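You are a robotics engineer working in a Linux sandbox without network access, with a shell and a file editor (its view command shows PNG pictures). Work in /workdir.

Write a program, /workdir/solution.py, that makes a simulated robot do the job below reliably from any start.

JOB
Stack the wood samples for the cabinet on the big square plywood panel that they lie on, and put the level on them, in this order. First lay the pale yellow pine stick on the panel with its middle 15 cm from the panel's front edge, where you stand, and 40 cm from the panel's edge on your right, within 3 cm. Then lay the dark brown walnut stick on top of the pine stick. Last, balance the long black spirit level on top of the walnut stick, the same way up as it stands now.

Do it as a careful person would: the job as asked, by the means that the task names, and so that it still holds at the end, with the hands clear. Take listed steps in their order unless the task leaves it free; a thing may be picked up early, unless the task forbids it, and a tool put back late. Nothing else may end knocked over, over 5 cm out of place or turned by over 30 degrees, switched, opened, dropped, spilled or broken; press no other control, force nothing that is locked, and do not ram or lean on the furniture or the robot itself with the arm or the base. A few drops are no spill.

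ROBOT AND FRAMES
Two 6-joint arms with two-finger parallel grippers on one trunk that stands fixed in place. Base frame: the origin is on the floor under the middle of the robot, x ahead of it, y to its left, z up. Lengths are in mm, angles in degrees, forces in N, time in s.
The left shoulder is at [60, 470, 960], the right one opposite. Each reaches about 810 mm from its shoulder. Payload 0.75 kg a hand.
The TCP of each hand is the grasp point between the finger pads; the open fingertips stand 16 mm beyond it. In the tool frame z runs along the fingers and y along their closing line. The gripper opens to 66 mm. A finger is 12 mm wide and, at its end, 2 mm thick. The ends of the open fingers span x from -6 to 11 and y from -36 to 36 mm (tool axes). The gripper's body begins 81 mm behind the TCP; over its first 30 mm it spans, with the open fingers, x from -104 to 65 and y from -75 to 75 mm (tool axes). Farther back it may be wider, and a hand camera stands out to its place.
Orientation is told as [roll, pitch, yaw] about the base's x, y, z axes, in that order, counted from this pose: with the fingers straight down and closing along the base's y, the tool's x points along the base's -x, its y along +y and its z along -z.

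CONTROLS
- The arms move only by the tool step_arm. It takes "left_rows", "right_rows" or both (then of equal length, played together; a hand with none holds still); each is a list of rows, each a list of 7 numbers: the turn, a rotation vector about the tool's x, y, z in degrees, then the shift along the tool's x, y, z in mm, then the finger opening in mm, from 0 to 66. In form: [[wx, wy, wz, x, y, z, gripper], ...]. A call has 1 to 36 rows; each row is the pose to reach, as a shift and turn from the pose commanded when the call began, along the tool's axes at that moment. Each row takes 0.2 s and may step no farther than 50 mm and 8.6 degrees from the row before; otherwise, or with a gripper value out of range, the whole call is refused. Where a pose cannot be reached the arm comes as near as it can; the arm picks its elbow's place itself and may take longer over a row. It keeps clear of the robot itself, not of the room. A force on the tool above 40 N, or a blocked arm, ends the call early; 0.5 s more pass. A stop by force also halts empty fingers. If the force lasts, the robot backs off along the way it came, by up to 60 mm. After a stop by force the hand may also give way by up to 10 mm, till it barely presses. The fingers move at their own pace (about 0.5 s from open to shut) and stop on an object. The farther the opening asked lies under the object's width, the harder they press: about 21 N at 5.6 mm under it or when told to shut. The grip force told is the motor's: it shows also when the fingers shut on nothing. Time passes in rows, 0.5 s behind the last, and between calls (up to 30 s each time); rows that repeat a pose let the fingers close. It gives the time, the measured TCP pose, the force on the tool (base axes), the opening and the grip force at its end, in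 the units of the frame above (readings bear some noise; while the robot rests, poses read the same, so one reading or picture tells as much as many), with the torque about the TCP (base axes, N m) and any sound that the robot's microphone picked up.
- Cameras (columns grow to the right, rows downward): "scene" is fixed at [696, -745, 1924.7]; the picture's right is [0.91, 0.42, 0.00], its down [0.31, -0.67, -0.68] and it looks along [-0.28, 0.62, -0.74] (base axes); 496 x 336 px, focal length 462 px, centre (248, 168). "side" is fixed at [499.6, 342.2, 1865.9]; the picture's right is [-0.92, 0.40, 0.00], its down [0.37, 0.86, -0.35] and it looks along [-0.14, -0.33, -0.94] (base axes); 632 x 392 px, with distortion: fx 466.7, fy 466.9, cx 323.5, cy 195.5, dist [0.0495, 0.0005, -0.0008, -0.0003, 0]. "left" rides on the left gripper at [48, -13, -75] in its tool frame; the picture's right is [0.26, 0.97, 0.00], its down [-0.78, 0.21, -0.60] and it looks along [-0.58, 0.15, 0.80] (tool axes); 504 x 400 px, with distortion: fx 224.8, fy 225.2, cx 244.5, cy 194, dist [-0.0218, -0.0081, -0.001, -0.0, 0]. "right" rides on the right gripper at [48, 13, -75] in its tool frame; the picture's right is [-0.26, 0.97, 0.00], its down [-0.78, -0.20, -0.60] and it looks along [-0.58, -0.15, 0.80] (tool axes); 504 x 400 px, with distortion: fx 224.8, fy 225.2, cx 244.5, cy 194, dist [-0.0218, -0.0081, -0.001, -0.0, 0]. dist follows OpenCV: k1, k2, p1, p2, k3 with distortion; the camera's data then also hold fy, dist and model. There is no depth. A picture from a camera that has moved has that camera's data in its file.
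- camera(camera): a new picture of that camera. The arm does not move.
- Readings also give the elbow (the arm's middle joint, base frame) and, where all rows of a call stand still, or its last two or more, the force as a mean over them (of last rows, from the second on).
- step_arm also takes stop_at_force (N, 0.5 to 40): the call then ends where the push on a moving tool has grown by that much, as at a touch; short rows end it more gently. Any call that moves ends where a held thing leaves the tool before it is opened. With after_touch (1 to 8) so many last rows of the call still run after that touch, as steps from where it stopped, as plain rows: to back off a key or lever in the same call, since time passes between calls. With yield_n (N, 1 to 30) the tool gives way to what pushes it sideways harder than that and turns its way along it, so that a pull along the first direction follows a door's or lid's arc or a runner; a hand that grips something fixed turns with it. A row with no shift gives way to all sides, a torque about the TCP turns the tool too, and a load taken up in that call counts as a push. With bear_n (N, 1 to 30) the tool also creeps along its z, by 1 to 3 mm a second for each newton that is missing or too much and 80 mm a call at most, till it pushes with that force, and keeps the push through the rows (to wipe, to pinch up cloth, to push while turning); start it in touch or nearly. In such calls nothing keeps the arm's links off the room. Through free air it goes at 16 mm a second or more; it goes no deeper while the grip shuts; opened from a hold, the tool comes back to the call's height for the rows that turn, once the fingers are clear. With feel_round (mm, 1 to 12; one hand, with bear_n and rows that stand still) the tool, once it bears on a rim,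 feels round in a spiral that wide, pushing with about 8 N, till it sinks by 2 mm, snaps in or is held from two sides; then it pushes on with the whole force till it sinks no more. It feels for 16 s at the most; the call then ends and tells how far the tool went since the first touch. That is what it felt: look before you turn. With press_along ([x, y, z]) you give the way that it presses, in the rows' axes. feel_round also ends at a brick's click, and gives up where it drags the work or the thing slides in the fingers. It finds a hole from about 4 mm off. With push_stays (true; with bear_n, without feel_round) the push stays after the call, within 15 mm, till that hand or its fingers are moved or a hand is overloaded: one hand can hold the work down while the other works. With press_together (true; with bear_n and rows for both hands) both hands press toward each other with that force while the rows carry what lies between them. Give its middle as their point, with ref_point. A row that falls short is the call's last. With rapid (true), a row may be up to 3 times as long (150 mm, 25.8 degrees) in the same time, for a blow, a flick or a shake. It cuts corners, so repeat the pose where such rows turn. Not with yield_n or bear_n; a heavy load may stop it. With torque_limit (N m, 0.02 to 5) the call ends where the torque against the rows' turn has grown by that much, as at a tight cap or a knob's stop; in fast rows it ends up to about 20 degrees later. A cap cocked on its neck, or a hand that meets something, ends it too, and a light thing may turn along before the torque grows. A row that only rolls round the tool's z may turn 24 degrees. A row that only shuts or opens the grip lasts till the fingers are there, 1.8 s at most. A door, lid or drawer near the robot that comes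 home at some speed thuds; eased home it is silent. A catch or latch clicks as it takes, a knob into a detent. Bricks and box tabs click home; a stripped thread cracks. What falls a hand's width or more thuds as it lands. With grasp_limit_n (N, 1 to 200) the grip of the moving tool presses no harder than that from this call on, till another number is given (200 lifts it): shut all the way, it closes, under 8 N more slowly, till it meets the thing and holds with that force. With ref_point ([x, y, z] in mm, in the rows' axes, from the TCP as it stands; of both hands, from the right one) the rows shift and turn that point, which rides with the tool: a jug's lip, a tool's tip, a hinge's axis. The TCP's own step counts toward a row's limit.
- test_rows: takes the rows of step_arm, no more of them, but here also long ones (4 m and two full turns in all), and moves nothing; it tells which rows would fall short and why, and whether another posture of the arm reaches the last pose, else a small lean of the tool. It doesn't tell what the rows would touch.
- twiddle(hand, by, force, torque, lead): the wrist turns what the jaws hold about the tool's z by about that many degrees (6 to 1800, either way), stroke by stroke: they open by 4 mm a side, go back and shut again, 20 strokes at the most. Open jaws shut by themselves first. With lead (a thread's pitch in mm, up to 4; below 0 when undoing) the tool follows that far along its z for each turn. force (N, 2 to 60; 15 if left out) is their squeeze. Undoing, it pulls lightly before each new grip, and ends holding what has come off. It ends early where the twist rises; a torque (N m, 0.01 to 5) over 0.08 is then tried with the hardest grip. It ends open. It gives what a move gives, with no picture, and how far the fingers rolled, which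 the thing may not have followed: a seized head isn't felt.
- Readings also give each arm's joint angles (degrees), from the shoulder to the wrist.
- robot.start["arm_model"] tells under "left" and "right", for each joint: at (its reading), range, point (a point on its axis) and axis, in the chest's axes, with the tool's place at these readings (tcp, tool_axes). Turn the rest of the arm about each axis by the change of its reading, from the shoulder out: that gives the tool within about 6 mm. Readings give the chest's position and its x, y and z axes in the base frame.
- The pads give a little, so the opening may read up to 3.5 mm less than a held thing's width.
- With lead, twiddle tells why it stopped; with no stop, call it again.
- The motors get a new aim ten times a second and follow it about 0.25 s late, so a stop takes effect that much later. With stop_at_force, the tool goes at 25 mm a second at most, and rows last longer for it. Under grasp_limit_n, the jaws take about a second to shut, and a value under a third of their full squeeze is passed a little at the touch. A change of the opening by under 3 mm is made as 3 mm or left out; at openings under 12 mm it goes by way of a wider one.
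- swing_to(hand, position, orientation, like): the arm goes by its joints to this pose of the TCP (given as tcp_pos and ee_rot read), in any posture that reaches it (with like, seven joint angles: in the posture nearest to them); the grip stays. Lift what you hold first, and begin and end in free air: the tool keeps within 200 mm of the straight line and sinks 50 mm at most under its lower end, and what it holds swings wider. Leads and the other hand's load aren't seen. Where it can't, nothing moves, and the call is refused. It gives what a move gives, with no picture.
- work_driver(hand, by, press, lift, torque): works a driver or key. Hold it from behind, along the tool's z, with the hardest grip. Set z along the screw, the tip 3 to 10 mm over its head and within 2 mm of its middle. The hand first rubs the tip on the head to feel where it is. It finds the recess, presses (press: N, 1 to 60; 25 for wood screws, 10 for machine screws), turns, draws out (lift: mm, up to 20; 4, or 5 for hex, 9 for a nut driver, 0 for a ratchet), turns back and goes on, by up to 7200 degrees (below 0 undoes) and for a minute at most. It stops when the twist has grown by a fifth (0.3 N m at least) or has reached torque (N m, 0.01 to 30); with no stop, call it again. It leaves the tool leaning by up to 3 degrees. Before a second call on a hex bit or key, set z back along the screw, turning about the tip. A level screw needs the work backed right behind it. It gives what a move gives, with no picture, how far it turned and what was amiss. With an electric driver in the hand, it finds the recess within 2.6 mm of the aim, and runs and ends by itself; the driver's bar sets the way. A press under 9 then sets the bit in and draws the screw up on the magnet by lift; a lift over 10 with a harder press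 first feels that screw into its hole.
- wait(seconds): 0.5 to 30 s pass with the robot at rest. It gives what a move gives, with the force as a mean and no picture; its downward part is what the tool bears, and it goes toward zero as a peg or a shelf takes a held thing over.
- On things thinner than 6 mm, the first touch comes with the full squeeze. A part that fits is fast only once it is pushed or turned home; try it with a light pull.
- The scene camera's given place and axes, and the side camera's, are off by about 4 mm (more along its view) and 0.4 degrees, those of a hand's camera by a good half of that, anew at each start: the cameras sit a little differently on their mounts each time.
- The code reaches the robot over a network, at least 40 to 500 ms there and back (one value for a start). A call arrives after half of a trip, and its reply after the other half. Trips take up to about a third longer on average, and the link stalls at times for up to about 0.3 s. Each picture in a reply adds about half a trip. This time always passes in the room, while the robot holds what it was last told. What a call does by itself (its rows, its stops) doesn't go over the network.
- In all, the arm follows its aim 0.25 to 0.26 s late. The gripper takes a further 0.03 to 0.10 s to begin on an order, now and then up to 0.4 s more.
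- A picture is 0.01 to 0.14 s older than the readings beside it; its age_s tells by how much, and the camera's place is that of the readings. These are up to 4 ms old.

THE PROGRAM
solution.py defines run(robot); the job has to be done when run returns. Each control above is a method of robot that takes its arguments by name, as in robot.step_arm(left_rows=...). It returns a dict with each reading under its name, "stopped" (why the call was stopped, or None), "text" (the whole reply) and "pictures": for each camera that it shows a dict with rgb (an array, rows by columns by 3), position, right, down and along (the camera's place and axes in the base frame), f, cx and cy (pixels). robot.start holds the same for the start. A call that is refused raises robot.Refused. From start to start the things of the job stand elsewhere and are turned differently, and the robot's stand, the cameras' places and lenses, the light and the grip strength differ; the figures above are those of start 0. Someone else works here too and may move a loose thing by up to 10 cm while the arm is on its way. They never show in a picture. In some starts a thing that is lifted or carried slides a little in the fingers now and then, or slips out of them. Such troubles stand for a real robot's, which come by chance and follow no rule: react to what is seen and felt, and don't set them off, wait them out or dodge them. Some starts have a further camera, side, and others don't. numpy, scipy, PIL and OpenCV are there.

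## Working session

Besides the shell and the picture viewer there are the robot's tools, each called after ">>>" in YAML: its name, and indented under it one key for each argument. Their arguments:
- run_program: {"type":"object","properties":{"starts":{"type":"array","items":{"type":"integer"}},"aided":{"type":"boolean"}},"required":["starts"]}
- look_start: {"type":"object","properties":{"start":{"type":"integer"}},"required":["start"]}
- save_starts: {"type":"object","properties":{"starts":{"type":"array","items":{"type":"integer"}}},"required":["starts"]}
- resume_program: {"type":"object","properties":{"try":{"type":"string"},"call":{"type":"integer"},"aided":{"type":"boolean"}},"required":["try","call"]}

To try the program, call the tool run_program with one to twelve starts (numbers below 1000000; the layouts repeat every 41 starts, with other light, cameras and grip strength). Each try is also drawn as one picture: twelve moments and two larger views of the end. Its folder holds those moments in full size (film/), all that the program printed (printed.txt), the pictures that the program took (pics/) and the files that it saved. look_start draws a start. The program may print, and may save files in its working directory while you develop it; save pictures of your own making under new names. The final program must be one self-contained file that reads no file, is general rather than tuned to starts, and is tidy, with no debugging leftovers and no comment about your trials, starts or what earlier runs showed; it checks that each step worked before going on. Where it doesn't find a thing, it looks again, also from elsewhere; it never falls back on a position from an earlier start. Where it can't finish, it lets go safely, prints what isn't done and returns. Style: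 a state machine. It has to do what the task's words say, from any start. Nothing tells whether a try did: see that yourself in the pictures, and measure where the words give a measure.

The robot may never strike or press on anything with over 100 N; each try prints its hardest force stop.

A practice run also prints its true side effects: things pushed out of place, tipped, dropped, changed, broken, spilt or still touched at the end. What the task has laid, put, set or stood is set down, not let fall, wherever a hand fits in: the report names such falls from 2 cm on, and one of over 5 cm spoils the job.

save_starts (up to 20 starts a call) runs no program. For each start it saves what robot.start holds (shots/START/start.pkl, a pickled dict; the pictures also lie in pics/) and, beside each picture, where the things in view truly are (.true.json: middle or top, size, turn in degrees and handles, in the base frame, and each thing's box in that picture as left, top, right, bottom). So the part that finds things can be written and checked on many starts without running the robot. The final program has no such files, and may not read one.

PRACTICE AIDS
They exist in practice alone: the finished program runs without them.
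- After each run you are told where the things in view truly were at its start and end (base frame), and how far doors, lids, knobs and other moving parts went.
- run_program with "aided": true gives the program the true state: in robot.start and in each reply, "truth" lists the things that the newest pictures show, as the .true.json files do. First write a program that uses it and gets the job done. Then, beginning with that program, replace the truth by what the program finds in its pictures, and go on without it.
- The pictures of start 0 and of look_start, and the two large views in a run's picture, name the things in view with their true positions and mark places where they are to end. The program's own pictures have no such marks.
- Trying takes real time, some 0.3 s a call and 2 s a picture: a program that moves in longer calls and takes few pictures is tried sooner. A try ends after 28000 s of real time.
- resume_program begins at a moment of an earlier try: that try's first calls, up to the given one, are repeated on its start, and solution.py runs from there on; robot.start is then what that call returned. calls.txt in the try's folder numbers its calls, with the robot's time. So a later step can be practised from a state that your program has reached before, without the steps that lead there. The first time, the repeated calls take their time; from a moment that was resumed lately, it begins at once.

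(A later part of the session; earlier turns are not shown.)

View /workdir/v/a.png

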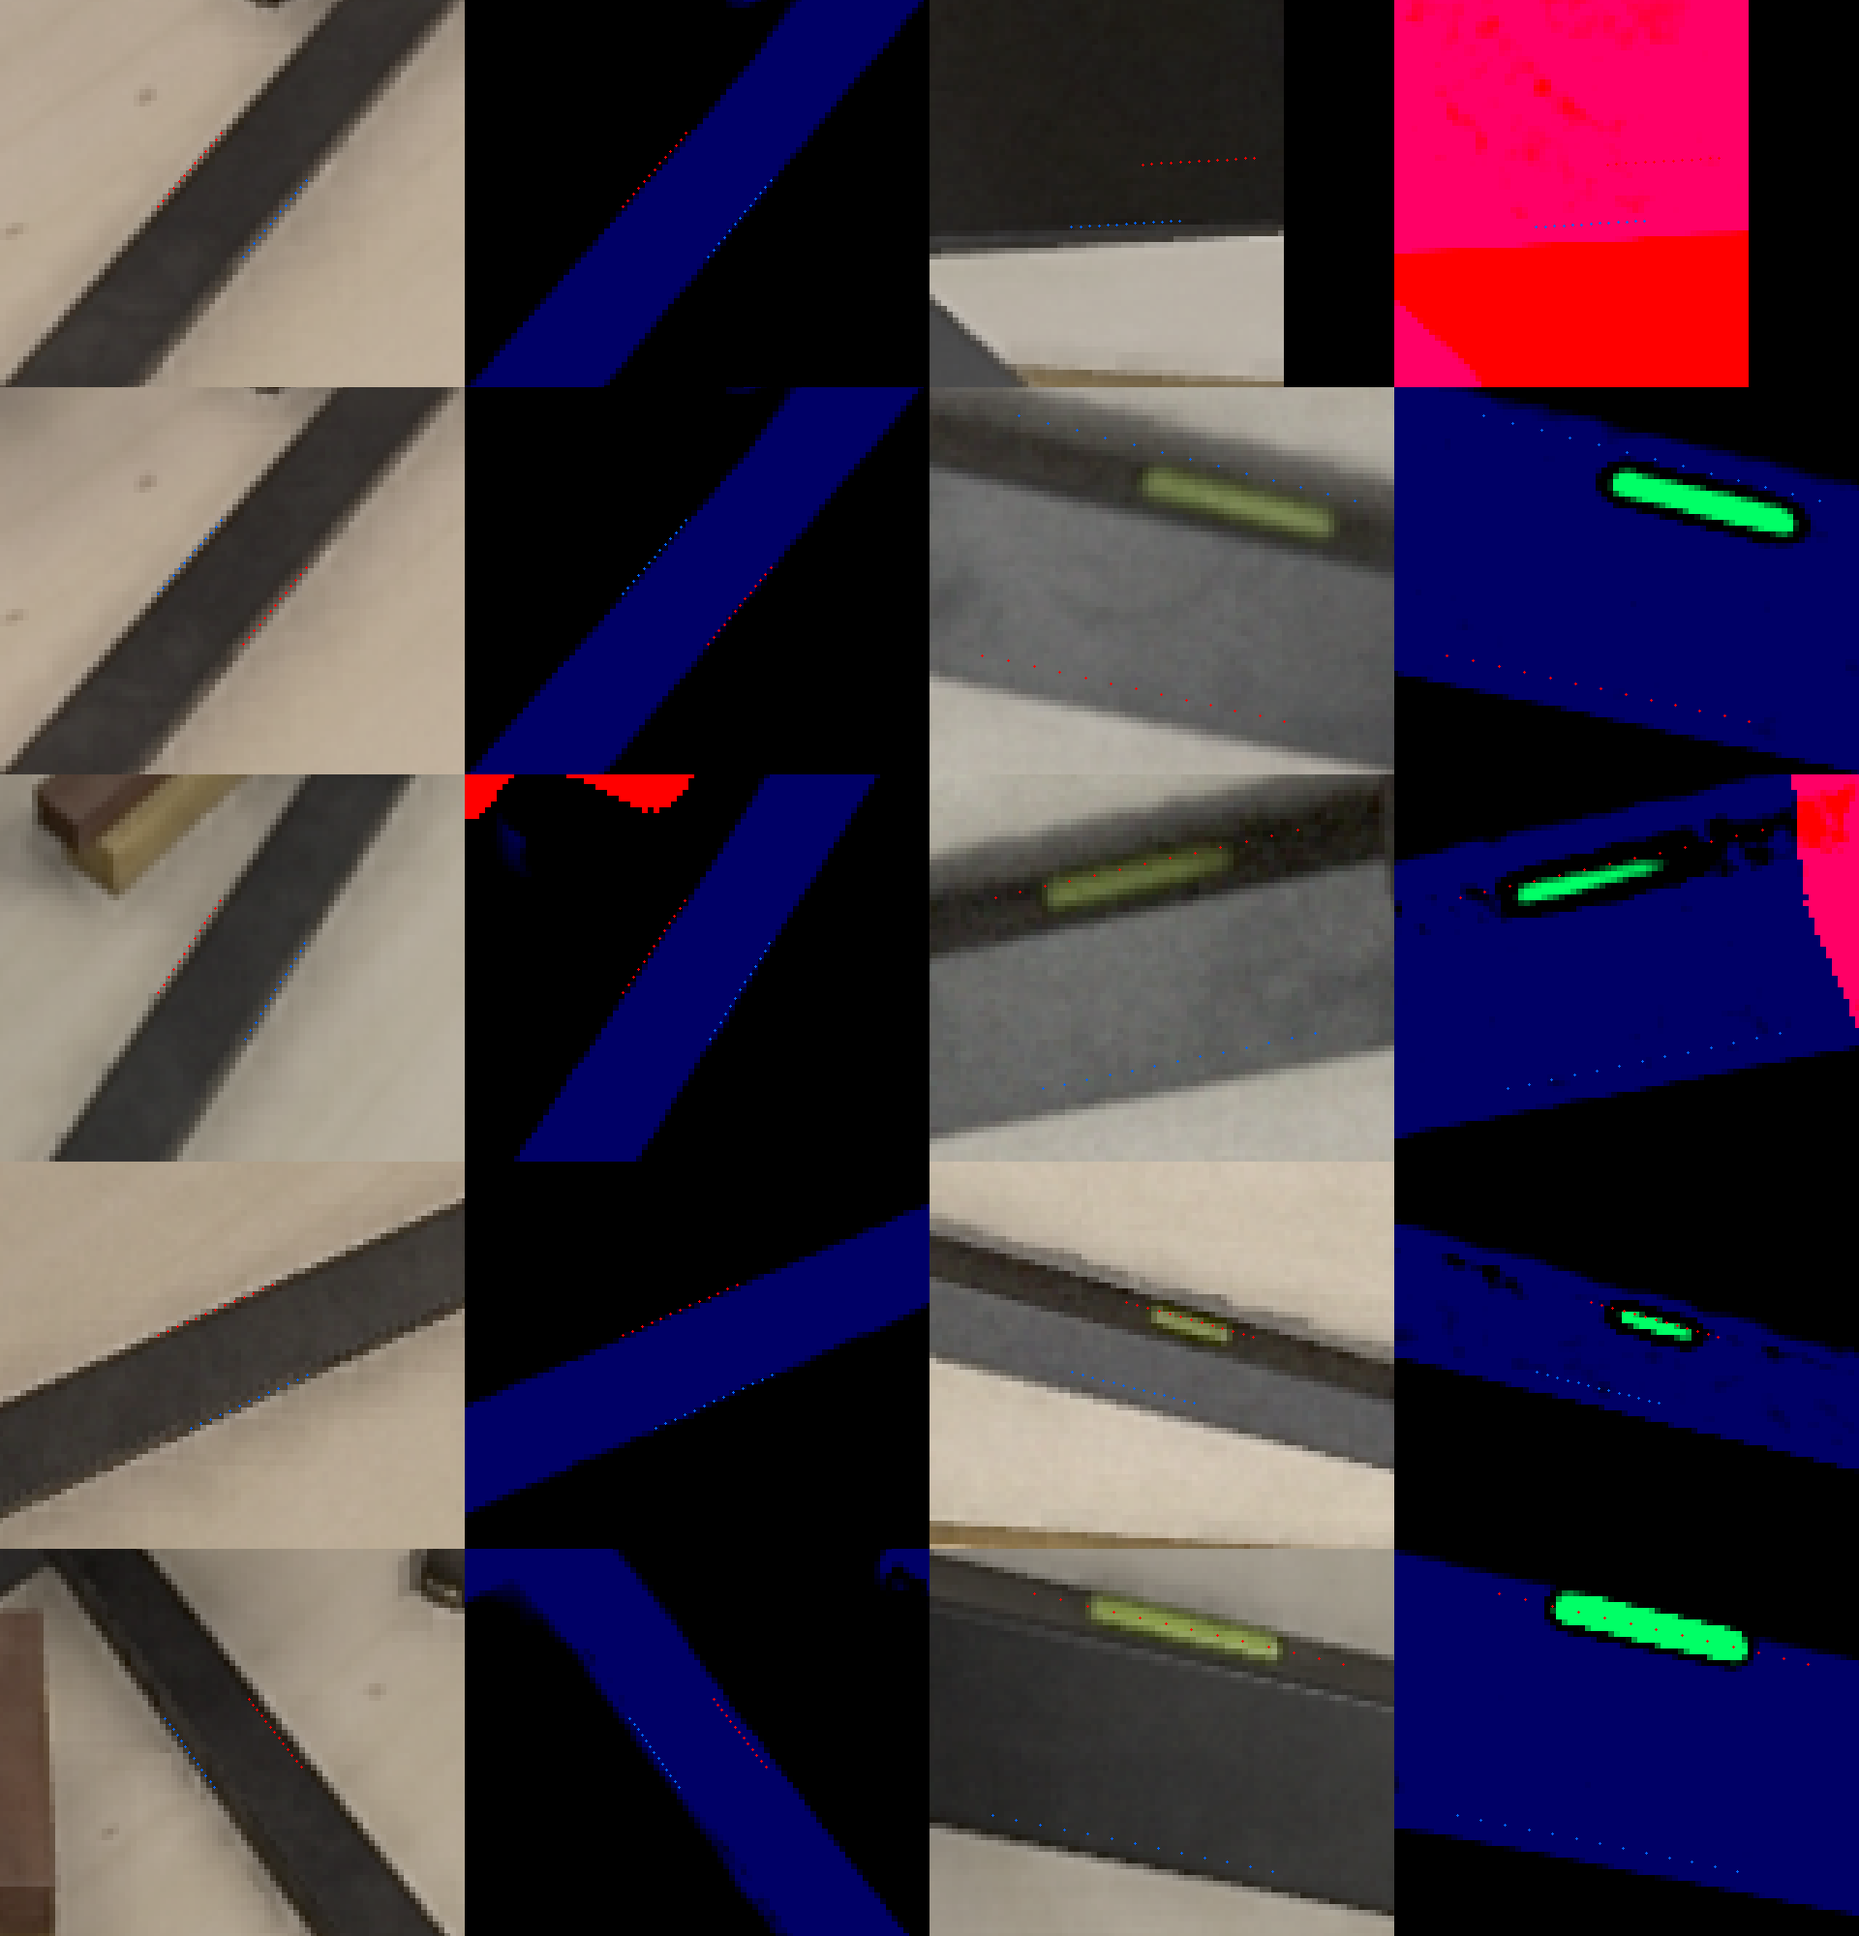

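```bash
cd /workdir && wc -l src/*.py && cat build.sh && cat ed.py && cat t30.py
```

```text
  150 src/a_base.py
  460 src/b_vision.py
  219 src/c_arm.py
  260 src/d_world.py
  427 src/e_plan.py
  328 src/f_job.py
 1844 total
#!/bin/bash
# usage: build.sh dev|noside|final [tests] [resume tuple]
cd /workdir
case $1 in
 final) cat src/[a-y]_*.py > solution.py;;
 *) (cat src/[a-y]_*.py rec.py; echo "NO_SIDE=$([ $1 = noside ] && echo True || echo False)"; echo "TESTS='$2'"; echo "RESUME=${3:-None}"; cat devrun.py) > solution.py;;
esac
python -c "import solution"
def sub(path, old, new):
    s=open(path).read(); assert s.count(old)==1,(path,old,s.count(old))
    open(path,'w').write(s.replace(old,new))
A='src/c_arm.py'; J='src/f_job.py'; P='src/e_plan.py'; W='src/d_world.py'; V='src/b_vision.py'; B='src/a_base.py'
from replay import *
ims=[]
for spec in sys.argv[1:]:
    run,i=spec.split(':')
    w,go,T,name=restore(run,int(i)); go(); L=w.things.get('level')
    if L is None: print(spec,'none'); continue
    for v in w.views:
        im=(255*(v.rgb[...,::-1]/255)**0.7).astype(np.uint8); c=v.project(L.middle[None])[0]
        out=[]
        for t in (L,L.at(L.pose@END_FOR_END)):
            pts=on_back(t,np.linspace(-30,30,13)); px=v.project(pts); out.append((vial_vote(v,t,w.everything()),sample(v.classes['vial'],px).round(1).tolist()))
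        print(spec,v.name,out)
        if c[0]<-100: continue
        M=np.array([[6,0,240-6*c[0]],[0,6,200-6*c[1]]]); a=cv2.warpAffine(im,M,(480,400),flags=cv2.INTER_NEAREST); b=cv2.warpAffine((255*np.dstack([v.classes['level']*.4,v.classes['vial'],1-v.clear])).astype(np.uint8),M,(480,400),flags=cv2.INTER_NEAREST)
        for t,col in ((L,(0,0,255)),(L.at(L.pose@END_FOR_END),(255,100,0))):
            for p in v.project(on_back(t,np.linspace(-30,30,13))):
                q=M@[*p,1]; cv2.circle(a,(int(q[0]),int(q[1])),1,col,-1); cv2.circle(b,(int(q[0]),int(q[1])),1,col,-1)
        ims+=[a,b]
tile(ims,4,'v/a.png')
```

```bash
cd /workdir && cat src/a_base.py src/b_vision.py
```

```text
"""Stack the pine stick, the walnut stick and the spirit level on the plywood panel.

Lengths are in mm and angles in degrees.  Poses are 4x4 matrices in the base frame.  A thing's
own x runs along its length and its z points up.
"""
import contextlib
import functools
import heapq
import itertools
from dataclasses import dataclass
from enum import Enum, auto

import cv2
import numpy as np
from scipy.spatial.transform import Rotation

ORDER = ("pine", "walnut", "level")
SIZES = {"pine": (170.0, 39.0, 46.0), "walnut": (204.0, 32.0, 30.5), "level": (472.0, 24.0, 46.0)}
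PANEL_SIDE = 1525.0
PANEL_TOP = 932.0
GOAL_ON_PANEL = (150.0, 400.0)  # from the front edge, from the right edge
HANDS = ("left", "right")
FULL_OPENING = 66.0

UP = np.array([0.0, 0.0, 1.0])
FINGERS_DOWN = np.diag([-1.0, 1.0, -1.0])
END_FOR_END = np.diag([-1.0, -1.0, 1.0, 1.0])


# ---------------------------------------------------------------- geometry

def turn(vector):
    return Rotation.from_rotvec(vector, degrees=True).as_matrix()


def turn_of(matrix):
    return Rotation.from_matrix(matrix).as_rotvec(degrees=True)


def make_pose(position, axes=None):
    pose = np.eye(4)
    pose[:3, 3] = position
    if axes is not None:
        pose[:3, :3] = axes
    return pose


def flat_pose(x, y, z, yaw):
    """An upright pose, or many if arrays are given."""
    x, y, z, yaw = np.broadcast_arrays(x, y, z, np.radians(yaw))
    poses = np.zeros(x.shape + (4, 4))
    poses[..., 0, 0] = poses[..., 1, 1] = np.cos(yaw)
    poses[..., 1, 0], poses[..., 0, 1] = np.sin(yaw), -np.sin(yaw)
    poses[..., 2, 2] = poses[..., 3, 3] = 1.0
    poses[..., :3, 3] = np.stack([x, y, z], -1)
    return poses


def inverse(pose):
    return make_pose(-pose[:3, :3].T @ pose[:3, 3], pose[:3, :3].T)


def carry(pose, points):
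    """Points given in the axes of a pose, or of each of many poses, in the base frame."""
    if pose.ndim == 2:
        return points @ pose[:3, :3].T + pose[:3, 3]
    return points @ pose[..., :3, :3].swapaxes(-1, -2) + pose[..., None, :3, 3]


def nudged(pose, change):
    """The pose shifted by change[:3] and turned about its own origin by change[3:]."""
    return make_pose(pose[:3, 3] + change[:3], turn(change[3:]) @ pose[:3, :3])


def raised(pose, height):
    return make_pose(pose[:3, 3] + height * UP, pose[:3, :3])


def at_height(pose, z):
    return raised(pose, z - pose[2, 3])


def change_between(start, end):
    return np.r_[end[:3, 3] - start[:3, 3], turn_of(end[:3, :3] @ start[:3, :3].T)]


def yaw_of(pose):
    return np.degrees(np.arctan2(pose[..., 1, 0], pose[..., 0, 0]))


def wrap(angle, period=360.0):
    return (angle + period / 2) % period - period / 2


def ramp(value, zero, one):
    return np.clip((value - zero) / (one - zero), 0.0, 1.0)


def split(path, most):
    """A path in stretches of about equal length, each of so many poses at the most."""
    return np.array_split(path, -(-len(path) // most))


def box_corners(low, high):
    return np.array(list(itertools.product(*zip(low, high))), float)


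@dataclass(eq=False)
class Thing:
    name: str
    size: np.ndarray
    pose: np.ndarray

    @property
    def middle(self):
        return self.pose[:3, 3]

    @property
    def top(self):
        return self.corners()[:, 2].max()

    @property
    def bottom(self):
        return self.corners()[:, 2].min()

    @property
    def toppled(self):
        """Whether this is the level, lying on its side.  Its vial then looks along its y."""
        return self.name == "level" and self.size[1] > self.size[2]

    def corners(self):
        return carry(self.pose, box_corners(-self.size / 2, self.size / 2))

    def at(self, pose):
        return Thing(self.name, self.size, pose)

    def underside(self, margin=0.0):
        """Points all over the underside, widened by a margin, in the thing's own axes."""
        length, width = self.size[:2] / 2 + margin
        along = np.linspace(-length, length, int(length / 12) + 1)
        across = (-width, 0.0, width) if margin else (-width, width)
        return np.array(list(itertools.product(along, across, (-self.size[2] / 2,))))

    def offset_on(self, other):
        """The middle's place in the other thing's axes, counted from the middle of its top."""
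        return carry(inverse(other.pose), self.middle) - UP * (other.size[2] + self.size[2]) / 2

    def lies_on(self, other):
        along, across, height = self.offset_on(other)
        return abs(along) < other.size[0] / 2 and abs(across) < other.size[1] / 2 + 3 and abs(height) < 8


# ---------------------------------------------------------------- pictures

def finger_corners(side, opening):
    """Corners of a hull round one finger, in tool axes."""
    rings = ((17, -3, 8, 0, 3), (-55, -36, 22, 7, 32), (-80, -42, 26, 7, 34))
    return np.vstack([box_corners((x0, side * (opening / 2 + y0), z), (x1, side * (opening / 2 + y1), z))
                      for z, x0, x1, y0, y1 in rings])


def sample(image, pixels):
    """Bilinear values of an image at pixels of any shape (..., 2)."""
    flat = np.ascontiguousarray(pixels, np.float32).reshape(-1, 2)
    padded = np.zeros((-(-max(len(flat), 1) // 1024) * 1024, 2), np.float32)
    padded[:len(flat)] = flat
    values = cv2.remap(image, padded.reshape(-1, 1024, 2), None, cv2.INTER_LINEAR,
                       borderMode=cv2.BORDER_REPLICATE)
    return values.reshape((-1,) + image.shape[2:])[:len(flat)].reshape(pixels.shape[:-1] + image.shape[2:])


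def camera_pose(picture):
    axes = np.array([picture["right"], picture["down"], picture["along"]]).T
    return make_pose(picture["position"], Rotation.from_matrix(axes).as_matrix())


class View:
    """A picture, its colour classes, and the pose of the mount that its camera rides on.

    The mount of a hand camera is the tool; a fixed camera is its own mount.
    """

    def __init__(self, name, picture, on_mount):
        self.name = name
        self.rgb = picture["rgb"].astype(np.float32)
        self.focal = np.array([picture["f"], picture.get("fy", picture["f"])])
        self.centre = np.array([picture["cx"], picture["cy"]]) - 0.5
        self.dist = np.asarray(picture.get("dist", np.zeros(5)), float)
        self.on_mount = on_mount
        self.told = camera_pose(picture) @ inverse(on_mount)
        self.mount = self.told
        self.clear = np.ones(self.rgb.shape[:2], np.float32)
        self.white = None  # the colour of the bare panel
        self.classes = {}

    @property
    def camera(self):
        return self.mount @ self.on_mount

    def project(self, points, camera=None):
        """Pixels of points; those that the lens cannot take in get a pixel far outside."""
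        local = carry(np.linalg.inv(self.camera if camera is None else camera), points)
        depth = np.maximum(local[..., 2], 1e-3)
        x, y = local[..., 0] / depth, local[..., 1] / depth
        valid = (local[..., 2] > 5) & (x * x + y * y < 3.2)
        x, y = x * valid, y * valid
        k1, k2, p1, p2, k3 = self.dist
        r2 = x * x + y * y
        scale = 1 + r2 * (k1 + r2 * (k2 + r2 * k3))
        bent = np.stack([x * scale + 2 * p1 * x * y + p2 * (r2 + 2 * x * x),
                         y * scale + p1 * (r2 + 2 * y * y) + 2 * p2 * x * y], -1)
        return np.where(valid[..., None], bent * self.focal + self.centre, -1e4)

    def shows(self, pixels, border=3):
        height, width = self.clear.shape
        inside = ((pixels >= border) & (pixels < (width - border, height - border))).all(-1)
        return inside & (sample(self.clear, pixels) > 0.5)

    def hide(self, corners, margin):
        """Mark the picture of a convex part of the robot as hidden."""
        mix = np.linspace(0, 1, 9)[:, None, None, None]
        pixels = self.project(mix * corners[:, None] + (1 - mix) * corners[None]).reshape(-1, 2)
        pixels = pixels[pixels[:, 0] > -1e3]
        if len(pixels) > 2:
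            hull = cv2.convexHull(np.round(pixels).astype(np.int32))
            cv2.fillConvexPoly(self.clear, hull, 0)
            cv2.polylines(self.clear, [hull], True, 0, 2 * margin + 1)

    def fill_patches(self):
        """Take light spots within a small patch of something else for part of it, not for bare panel."""
        other = ((self.classes["panel"] < 0.4) & (self.clear > 0)).astype(np.uint8)
        for contour in cv2.findContours(other, cv2.RETR_LIST, cv2.CHAIN_APPROX_SIMPLE)[0]:
            if max(cv2.boundingRect(contour)[2:]) < 70:
                cv2.fillConvexPoly(self.classes["panel"], cv2.convexHull(contour), 0)

    def classify(self, things, last_white):
        """Sort the pixels by their colour relative to the bare panel's, which cancels the light."""
        smooth = cv2.GaussianBlur(self.rgb, (0, 0), 0.8) + 2
        ground = np.stack(np.meshgrid(np.arange(260, 700, 8), np.arange(-700, 700, 8), PANEL_TOP), -1).reshape(-1, 3)
        for thing in things:
            ground = ground[~blocked(self.camera[:3, 3], ground, thing)]
        pixels = self.project(ground)
        colours = np.vstack([sample(smooth, pixels[self.shows(pixels)]), np.tile(last_white, (20, 1))])
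        colours = colours[colours[:, 1] > 0.65 * np.percentile(colours[:, 1], 90)]
        blueness = np.log(colours[:, 2] / colours[:, 0])
        self.white = np.median(colours[blueness > np.percentile(blueness, 80) - 0.08], 0)
        red, light, blue = np.moveaxis(np.log(smooth / self.white), -1, 0)
        red, blue = red - light, blue - light
        vial = ramp(-red, 0.03, 0.09) * ramp(-blue, 0.12, 0.3) * ramp(light, -1.0, -0.7)
        grey = ramp(np.abs(red), 0.15, 0.08) * ramp(blue, -0.25, -0.12) * ramp(light, -0.3, -0.5)
        no_shadow = ramp(4 * (blue - red) - light, 0.55, 0.9)  # the level is darker than a shadow, or bluer
        self.classes = {
            "pine": ramp(-blue, 0.24, 0.33) * ramp(red, 0.0, 0.05) * ramp(red + 0.5 * blue, 0.06, 0.0)
            * ramp(light, -2.2, -1.8),
            "walnut": ramp(red, 0.08, 0.16) * ramp(red + 0.5 * blue, 0.03, 0.1) * ramp(light, -0.35, -0.6),
            "level": np.maximum(grey * no_shadow, vial),
            "vial": vial,
            "panel": ramp(light, -0.75, -0.45) * ramp(blue, -0.17, -0.09) * ramp(red, 0.13, 0.07),
        }
        self.classes["bare"] = self.classes["panel"] * ramp(light, -0.4, -0.25)
        self.classes = {name: value.astype(np.float32) for name, value in self.classes.items()}


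# ---------------------------------------------------------------- outlines

def outline_edges(thing, eye):
    """The edges that bound a thing as seen from the eye, as (start, end, a point inside)."""
    if thing.name == "panel":
        corner, back, left = carry(thing.pose, np.array([[0, 0, 0], [330, 0, 0], [0, PANEL_SIDE, 0.0]]))
        inside = carry(thing.pose, np.array([40.0, 40.0, 0.0])) - corner
        return [(corner, back, inside), (corner, left, inside)]
    half = thing.size / 2
    local_eye = carry(inverse(thing.pose), eye)
    edges = []
    for along in range(3):
        a, b = (along + 1) % 3, (along + 2) % 3
        for sign_a, sign_b in itertools.product((-1, 1), repeat=2):
            if (sign_a * local_eye[a] > half[a]) != (sign_b * local_eye[b] > half[b]):
                ends = np.zeros((2, 3))
                ends[:, along] = -half[along], half[along]
                ends[:, a], ends[:, b] = sign_a * half[a], sign_b * half[b]
                inward = -thing.pose[:3, :3] @ ends.mean(0)
                edges.append((*carry(thing.pose, ends), inward))
    return edges


def blocked(eye, points, thing):
    """Which lines of sight from the eye to the points pass through the thing."""
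    into = inverse(thing.pose)
    start = carry(into, eye)
    rays = carry(into, points) - start
    rays[np.abs(rays) < 1e-9] = 1e-9
    hits = (np.array([[[-1.0]], [[1.0]]]) * (thing.size / 2 + 1.0) - start) / rays
    enter, leave = hits.min(0).max(-1), hits.max(0).min(-1)
    return (enter < leave) & (leave > 0) & (enter < 0.995)


def seen_against(eye, points, panel):
    """Which lines of sight from the eye through the points end on the panel."""
    rays = points - eye
    hits = eye + rays * (PANEL_TOP - eye[2]) / np.minimum(rays[:, 2:], -1e-3)
    on_panel = carry(inverse(panel.pose), hits)[:, :2]
    return np.all((on_panel > 0) & (on_panel < PANEL_SIDE), 1)


def outline(view, thing, others, spacing=4.0):
    """Visible points on a thing's outline: where they are, their pixels, outward normals and worth.

    A normal's length is the unit in which its edge is sought: a pixel, or more close to the lens.
    """
    eye = view.camera[:3, 3]
    found = [np.zeros((0, 8))]
    for start, end, inward in outline_edges(thing, eye):
        length = np.linalg.norm(end - start)
        points = np.linspace(start, end, int(length / 1.5))
        pixels = view.project(points)
        tangents = view.project(points + (end - start) / length) - pixels
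        speeds = np.linalg.norm(tangents, axis=1)
        usable = view.shows(pixels) & (speeds > 0.02) & (speeds < 50)
        units = np.clip(0.6 * view.focal[0] / np.linalg.norm(points - eye, axis=1), 1.0, 4.0)
        run = np.cumsum(1.5 * np.where(usable, speeds, 0) / units)
        step = spacing * (2.5 if thing.name == "panel" else 1.0)
        keep = usable & (np.diff(np.floor(run / step), prepend=0) > 0) & (run > 2) & (run < run[-1] - 2)
        points, pixels, tangents = points[keep], pixels[keep], tangents[keep] / speeds[keep, None]
        normals = tangents[:, ::-1] * (1, -1) * units[keep, None]
        towards = view.project(points + inward / np.linalg.norm(inward)) - pixels
        normals *= -np.sign((normals * towards).sum(1))[:, None]
        # The level's shadow, which falls toward the robot, may be as dark as the level itself.
        shaded = thing.name == "level" and inward[0] > 0.25 * np.linalg.norm(inward[:2])
        found.append(np.c_[points, pixels, normals, np.full(len(points), 0.1 if shaded else 1.0)])
    found = np.vstack(found)
    pixel_size = np.linalg.norm(found[:, :3] - eye, axis=1, keepdims=True) / view.focal[0]
    inside = found[:, :3] - 2.5 * pixel_size * found[:, 5:7] @ view.camera[:3, :2].T
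    for other in others:
        if other.name not in (thing.name, "panel"):
            free = ~blocked(eye, found[:, :3], other) & ~blocked(eye, inside, other)
            found, inside = found[free], inside[free]
        elif other.name == "panel" and thing.name == "level":
            found[~seen_against(eye, found[:, :3], other), 7] = 0.1  # the floor is as dark, too
    return np.split(found, [3, 5, 7], 1)


def class_step(view, name, pixels, normals):
    """How clearly the thing's colour ends at these pixels (-1 to 1)."""
    depths = np.array([1.5, 3.0])[:, None] * normals[..., None, :]
    inner = sample(view.classes[name], pixels[..., None, :] - depths).mean(-1)
    outer = sample(view.classes[name], pixels[..., None, :] + depths).mean(-1)
    return inner - outer


def find_edges(view, name, pixels, normals, reach):
    """For each outline point, the offset along its normal of the real edge, and its weight."""
    offsets = np.arange(-reach, reach + 0.1, 0.5)
    line = pixels[:, None] + offsets[:, None] * normals[:, None]
    normal = normals[:, None]
    rows = np.arange(len(pixels))
    nearness = np.exp(-0.5 * (offsets / reach) ** 2)
    seen = view.shows(line, 2) & view.shows(line + 2 * normal, 0) & view.shows(line - 2 * normal, 0)
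    step = class_step(view, name, line, normal) * seen
    if reach > 4:
        best = (step * nearness).argmax(1)
        return offsets[best], ramp(step[rows, best], 0.3, 0.7)
    along = normal[..., ::-1] * (1, -1)
    change = sum(sample(view.rgb, line + shift * along + 0.75 * normal)
                 - sample(view.rgb, line + shift * along - 0.75 * normal) for shift in (-1.3, 0, 1.3))
    strength = np.linalg.norm(change / (3 * view.white), axis=-1) * seen
    best = np.clip((strength * nearness * (step > 0.15)).argmax(1), 1, len(offsets) - 2)
    before, peak, after = (strength[rows, best + k] for k in (-1, 0, 1))
    fine = np.clip(0.25 * (after - before) / np.maximum(2 * peak - before - after, 1e-4), -0.5, 0.5)
    return offsets[best] + fine, ramp(step[rows, best], 0.15, 0.5) * ramp(peak, 0.04, 0.12)


def on_back(level, along):
    """Points on the middle line of the level's face that bears the vial."""
    return carry(level.pose, np.outer(along, (1, 0, 0)) + np.eye(3)[1 if level.toppled else 2] * (level.size / 2 + 1))


def find_vial(view, level):
    """The vial marks the level's middle: its offset along the level, told like that of an edge point."""
    along = np.arange(-60.0, 61.0, 1.0)
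    points = on_back(level, along)
    pixels = view.project(points)
    vial = along[sample(view.classes["vial"], pixels) > 0.3]
    offset = vial.mean() if len(vial) else 0.0
    whole = 34 < len(vial) < 53 and view.shows(pixels[np.abs(along - offset) < 26]).all()
    found = (points[60], pixels[60], pixels[64] - pixels[60], offset / 4, 2.0)
    return [np.array([value])[:int(whole)] for value in found]


def measure(view, thing, others, reach):
    """Points of a thing, their pixels and normals, how far off they are found, and their weights."""
    points, pixels, normals, worth = outline(view, thing, others)
    offsets, weights = find_edges(view, thing.name, pixels, normals, reach)
    found = [points, pixels, normals, offsets, weights * worth[:, 0]]
    return [np.concatenate(pair) for pair in zip(found, find_vial(view, thing))] if thing.name == "level" else found


def edge_rows(view, points, pixels, normals, pivot):
    """How the points' offsets along their normals change with a shift and a turn about the pivot."""
    slopes = np.stack([((view.project(points + 0.1 * axis) - pixels) * normals).sum(1) * 10
                       for axis in np.eye(3)], 1) / (normals ** 2).sum(1, keepdims=True)
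    return np.hstack([slopes, np.radians(np.cross(points - pivot, slopes))])


def spread(shift, angle, axes=np.eye(3)):
    """Information matrix of a pose that is known to within these deviations along the axes."""
    both = np.kron(np.eye(2), axes)
    return both @ np.diag(1 / np.r_[np.broadcast_to(shift, 3), np.broadcast_to(angle, 3)] ** 2) @ both.T


def fit(views, things, priors, reaches=(12, 9, 6, 3, 3, 2.5), grips=()):
    """Move the things and the camera mounts till the outlines lie on the edges in the pictures.

    priors maps each name to (pose, information).  A grip (hand, thing, pose in the tool,
    information) ties a held thing to the mount of that hand's camera.
    """
    names = [view.name for view in views] + [thing.name for thing in things]
    block = {name: slice(6 * i, 6 * i + 6) for i, name in enumerate(names)}
    for reach in reaches:
        poses = {view.name: view.mount for view in views} | {thing.name: thing.pose for thing in things}
        matrix, vector = np.zeros((6 * len(names),) * 2), np.zeros(6 * len(names))
        for name in names:
            pose, information = priors[name]
            matrix[block[name], block[name]] += information
            vector[block[name]] += information @ change_between(poses[name], pose)
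        for hand, name, in_tool, information in grips:
            rows = np.zeros((6, len(vector)))
            rows[:, block[name]], rows[:, block[hand]] = np.eye(6), -np.eye(6)
            rows[:3, block[hand]][:, 3:] = np.radians(np.cross(np.eye(3), poses[name][:3, 3] - poses[hand][:3, 3]))
            matrix += rows.T @ information @ rows
            vector += rows.T @ information @ change_between(poses[name], poses[hand] @ in_tool)
        measured = []
        for view, thing in itertools.product(views, things):
            points, pixels, normals, offsets, weights = measure(view, thing, things, reach)
            if len(points):
                rows = np.zeros((len(points), len(vector)))
                rows[:, block[thing.name]] = edge_rows(view, points, pixels, normals, thing.middle)
                rows[:, block[view.name]] = -edge_rows(view, points, pixels, normals, view.mount[:3, 3])
                measured.append(np.c_[rows, offsets, weights])
        measured = np.vstack(measured + [np.zeros((0, len(vector) + 2))])
        rows, offsets, weights = measured[:, :-2], measured[:, -2], measured[:, -1]
        noise = max(1.0, reach / 4)
        step = np.zeros(len(vector))
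        for tolerance in (reach, reach / 2, reach / 4, reach / 4):
            weighted = rows.T * weights / (1 + ((offsets - rows @ step) / tolerance) ** 2) / noise ** 2
            total = matrix + weighted @ rows
            step = np.linalg.solve(total, vector + weighted @ offsets)
        for view in views:
            view.mount = nudged(view.mount, step[block[view.name]])
        for thing in things:
            thing.pose = nudged(thing.pose, step[block[thing.name]])
    covariance = np.linalg.inv(total)
    return {name: covariance[block[name], block[name]] for name in names}


def on_edge(view, name, pixels, normals):
    """Which outline points lie on an edge of the thing's colour."""
    offsets, weights = find_edges(view, name, pixels, normals, 3)
    return (weights > 0.3) & (np.abs(offsets) < 1.6)


def agreement(view, thing, others):
    """How many outline points of the thing the view should show, and how many it does show."""
    _, pixels, normals, worth = outline(view, thing, others)
    return np.array([worth.sum(), worth[on_edge(view, thing.name, pixels, normals)].sum()])


def in_plain_view(view, points, thing, others):
    """Which points of a thing are in the picture, hidden neither by the robot nor by the other things."""
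    seen = view.shows(view.project(points))
    for other in others:
        if other.name not in (thing.name, "panel"):
            seen &= ~blocked(view.camera[:3, 3], points, other)
    return seen


def vacated(view, thing, others):
    """Along how much of the thing's back the view shows bare panel instead."""
    along = np.arange(-thing.size[0] / 2 + 6, thing.size[0] / 2 - 5, 2.0)
    points = carry(thing.pose, np.c_[along, np.zeros((len(along), 2))] + UP * thing.size[2] / 4)
    bare = sample(view.classes["bare"], view.project(points)) > 0.5
    return 2.0 * np.sum(bare & in_plain_view(view, points, thing, others))


def vial_vote(view, level, others):
    """1 if the view shows the vial where it belongs, -1 if it should but does not, else 0."""
    points = on_back(level, np.linspace(-30, 30, 13))
    sight, outward = view.camera[:3, 3] - points[6], points[6] - level.middle
    breadth = SIZES["level"][1] * view.focal[0] * (sight @ outward) / (sight @ sight) / np.linalg.norm(outward)
    green = sample(view.classes["vial"], view.project(points))
    there, missing = green[4:9].mean() > 0.3 and breadth > 0, green.max() < 0.2 and breadth > 3
    return int(there) - int(missing) if in_plain_view(view, points[4:9], level, others).all() else 0


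def aim_camera(view, things, information):
    """Move a hand camera's mount, within its doubt, to where the outlines fit the picture best."""
    outlines = [(thing.name, *outline(view, thing, things, 10.0)) for thing in things]
    root = np.linalg.cholesky(np.linalg.inv(information))
    random = np.random.default_rng(0)
    leaders = np.zeros((1, 6))
    for scatter, blur in ((1.2, 5.0), (0.5, 4.0), (0.25, 2.5), (0.12, 1.5)):
        draws = np.vstack([leaders, random.choice(leaders, 1500) + scatter * random.standard_normal((1500, 6))])
        changes = draws @ root.T
        mounts = np.tile(np.eye(4), (len(draws), 1, 1))
        mounts[:, :3, :3] = turn(changes[:, 3:]) @ view.mount[:3, :3]
        mounts[:, :3, 3] = view.mount[:3, 3] + changes[:, :3]
        scores = -0.3 * (draws ** 2).sum(1)
        for name, points, _, normals, worth in outlines:
            pixels = view.project(points, mounts @ view.on_mount)
            depth = 1.5 * blur * normals / np.linalg.norm(normals, axis=1, keepdims=True)
            inner, outer = sample(cv2.GaussianBlur(view.classes[name], (0, 0), blur),
                                  np.stack([pixels - depth, pixels + depth]))
            scores += ((inner - outer) * view.shows(pixels)) @ worth[:, 0]
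        leaders = draws[np.argsort(-scores)[:12]]
    view.mount = nudged(view.mount, root @ leaders[0])


# ---------------------------------------------------------------- searching the panel

CELL = 4.0
GRID = np.stack(np.meshgrid(np.arange(60, 960, CELL), np.arange(-1000, 900, CELL), indexing="ij"), -1)


def plan_view(views, name, heights, blend=np.mean):
    """Map from above of where the views show a colour at all of the heights; -1 where none can tell."""
    maps = []
    for view in views:
        pixels = [view.project(np.dstack([GRID, np.full(GRID.shape[:2], z)])) for z in heights]
        unseen = ~np.all([view.shows(p, 1) for p in pixels], 0)
        maps.append(np.ma.array(np.min([sample(view.classes[name], p) for p in pixels], 0), mask=unseen))
    return blend(np.ma.array(maps), 0).filled(-1).astype(np.float32)


def footprints(things, margin):
    """Map from above of how high the things stand over the panel, each widened by a margin."""
    heights = np.zeros(GRID.shape[:2], np.float32)
    for thing in sorted(things, key=lambda thing: thing.top):
        half = thing.size / 2 + (margin, margin, 0)
        cells = (carry(thing.pose, box_corners(-half, half))[:, :2] - GRID[0, 0]) / CELL
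        hull = cv2.convexHull(np.round(16 * cells[:, ::-1]).astype(np.int32))
        cv2.fillConvexPoly(heights, hull, float(thing.top - PANEL_TOP), shift=4)
    return heights


def disc(cells):
    return cv2.getStructuringElement(cv2.MORPH_ELLIPSE, (cells, cells))


def patches(cells):
    """The connected parts of a map from above, without specks and slivers."""
    count, labels = cv2.connectedComponents(cv2.morphologyEx(cells.astype(np.uint8), cv2.MORPH_OPEN, disc(5)))
    return [labels == label for label in range(1, count) if np.sum(labels == label) * CELL ** 2 > 1000]


def look_up(plan, points):
    """The values of a map from above under points."""
    cells = np.rint((points[..., :2] - GRID[0, 0]) / CELL).astype(int)
    return plan[np.clip(cells[..., 0], 0, plan.shape[0] - 1), np.clip(cells[..., 1], 0, plan.shape[1] - 1)]


def best_match(image, pattern, yaws, bonus=0.0):
    """Where and how turned a pattern(along, across) -> weights fits a plan view best."""
    best = (-np.inf, 0.0, 0.0, 0.0)
    steps = np.arange(-70, 71) * CELL
    x, y = np.meshgrid(steps, steps, indexing="ij")
    for yaw in yaws:
        cos, sin = np.cos(np.radians(yaw)), np.sin(np.radians(yaw))
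        kernel = pattern(x * cos + y * sin, y * cos - x * sin).astype(np.float32)
        scores = cv2.filter2D(image, -1, kernel, borderType=cv2.BORDER_CONSTANT) + bonus
        cell = np.unravel_index(scores.argmax(), scores.shape)
        best = max(best, (float(scores[cell]), *GRID[cell], float(yaw)))
    return best


def search_thing(views, name, size, foot):
    """The best place for a thing of this size that rests at this height, and how well it fits."""
    def pattern(along, across):
        gap = np.maximum(np.abs(along) - size[0] / 2, np.abs(across) - size[1] / 2)
        inside, ring = gap < -2, (gap > 5) & (gap < 18)
        return inside / inside.sum() - ring / ring.sum()

    image = plan_view(views, name, (foot + 4, foot + size[2] - 3))
    image[image < 0] = 0.3
    bonus = 0.0
    if size == SIZES["level"]:
        vial = np.maximum(plan_view(views, "vial", (foot + size[2],)), 0)
        bonus = 0.4 * np.sqrt(ramp(cv2.GaussianBlur(vial, (0, 0), 3.0), 0.0, 0.4))
    score, x, y, yaw = best_match(image, pattern, np.arange(0, 180, 2.5 if name == "level" else 5), bonus)
    return score, Thing(name, np.array(size), flat_pose(x, y, foot + size[2] / 2, yaw))


def search_panel(views):
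    """The panel, with its origin at its front right corner and its x running back from the robot."""
    image = plan_view(views, "panel", (PANEL_TOP,))
    image = np.pad(np.where(image < 0, 0, 2 * image - 1), 1)
    best = (-np.inf,)
    for yaw in np.arange(-30, 30.1, 1.0):
        turned = GRID @ flat_pose(0, 0, 0, yaw)[:2, :2].T
        bare = sample(image, ((turned - GRID[0, 0]) / CELL + 1)[..., ::-1])
        rise = np.convolve(bare.sum(1), np.repeat([1, -1], 6), "same")
        row = int(rise[:100].argmax())
        if rise[row] > best[0]:
            best = (rise[row], yaw, row, bare[row + 2:row + 35].mean(0))
    _, yaw, row, strip = best
    sums = np.r_[0, np.cumsum(strip)]
    columns = np.arange(len(strip))
    cover = sums[np.minimum(columns + int(PANEL_SIDE / CELL), len(strip))] - sums[columns]
    column = int((cover + 1e-4 * columns).argmax())
    corner = make_pose((*(GRID[row, column] - CELL / 2), 0))
    return Thing("panel", np.zeros(3), flat_pose(0, 0, PANEL_TOP, yaw) @ corner)
```

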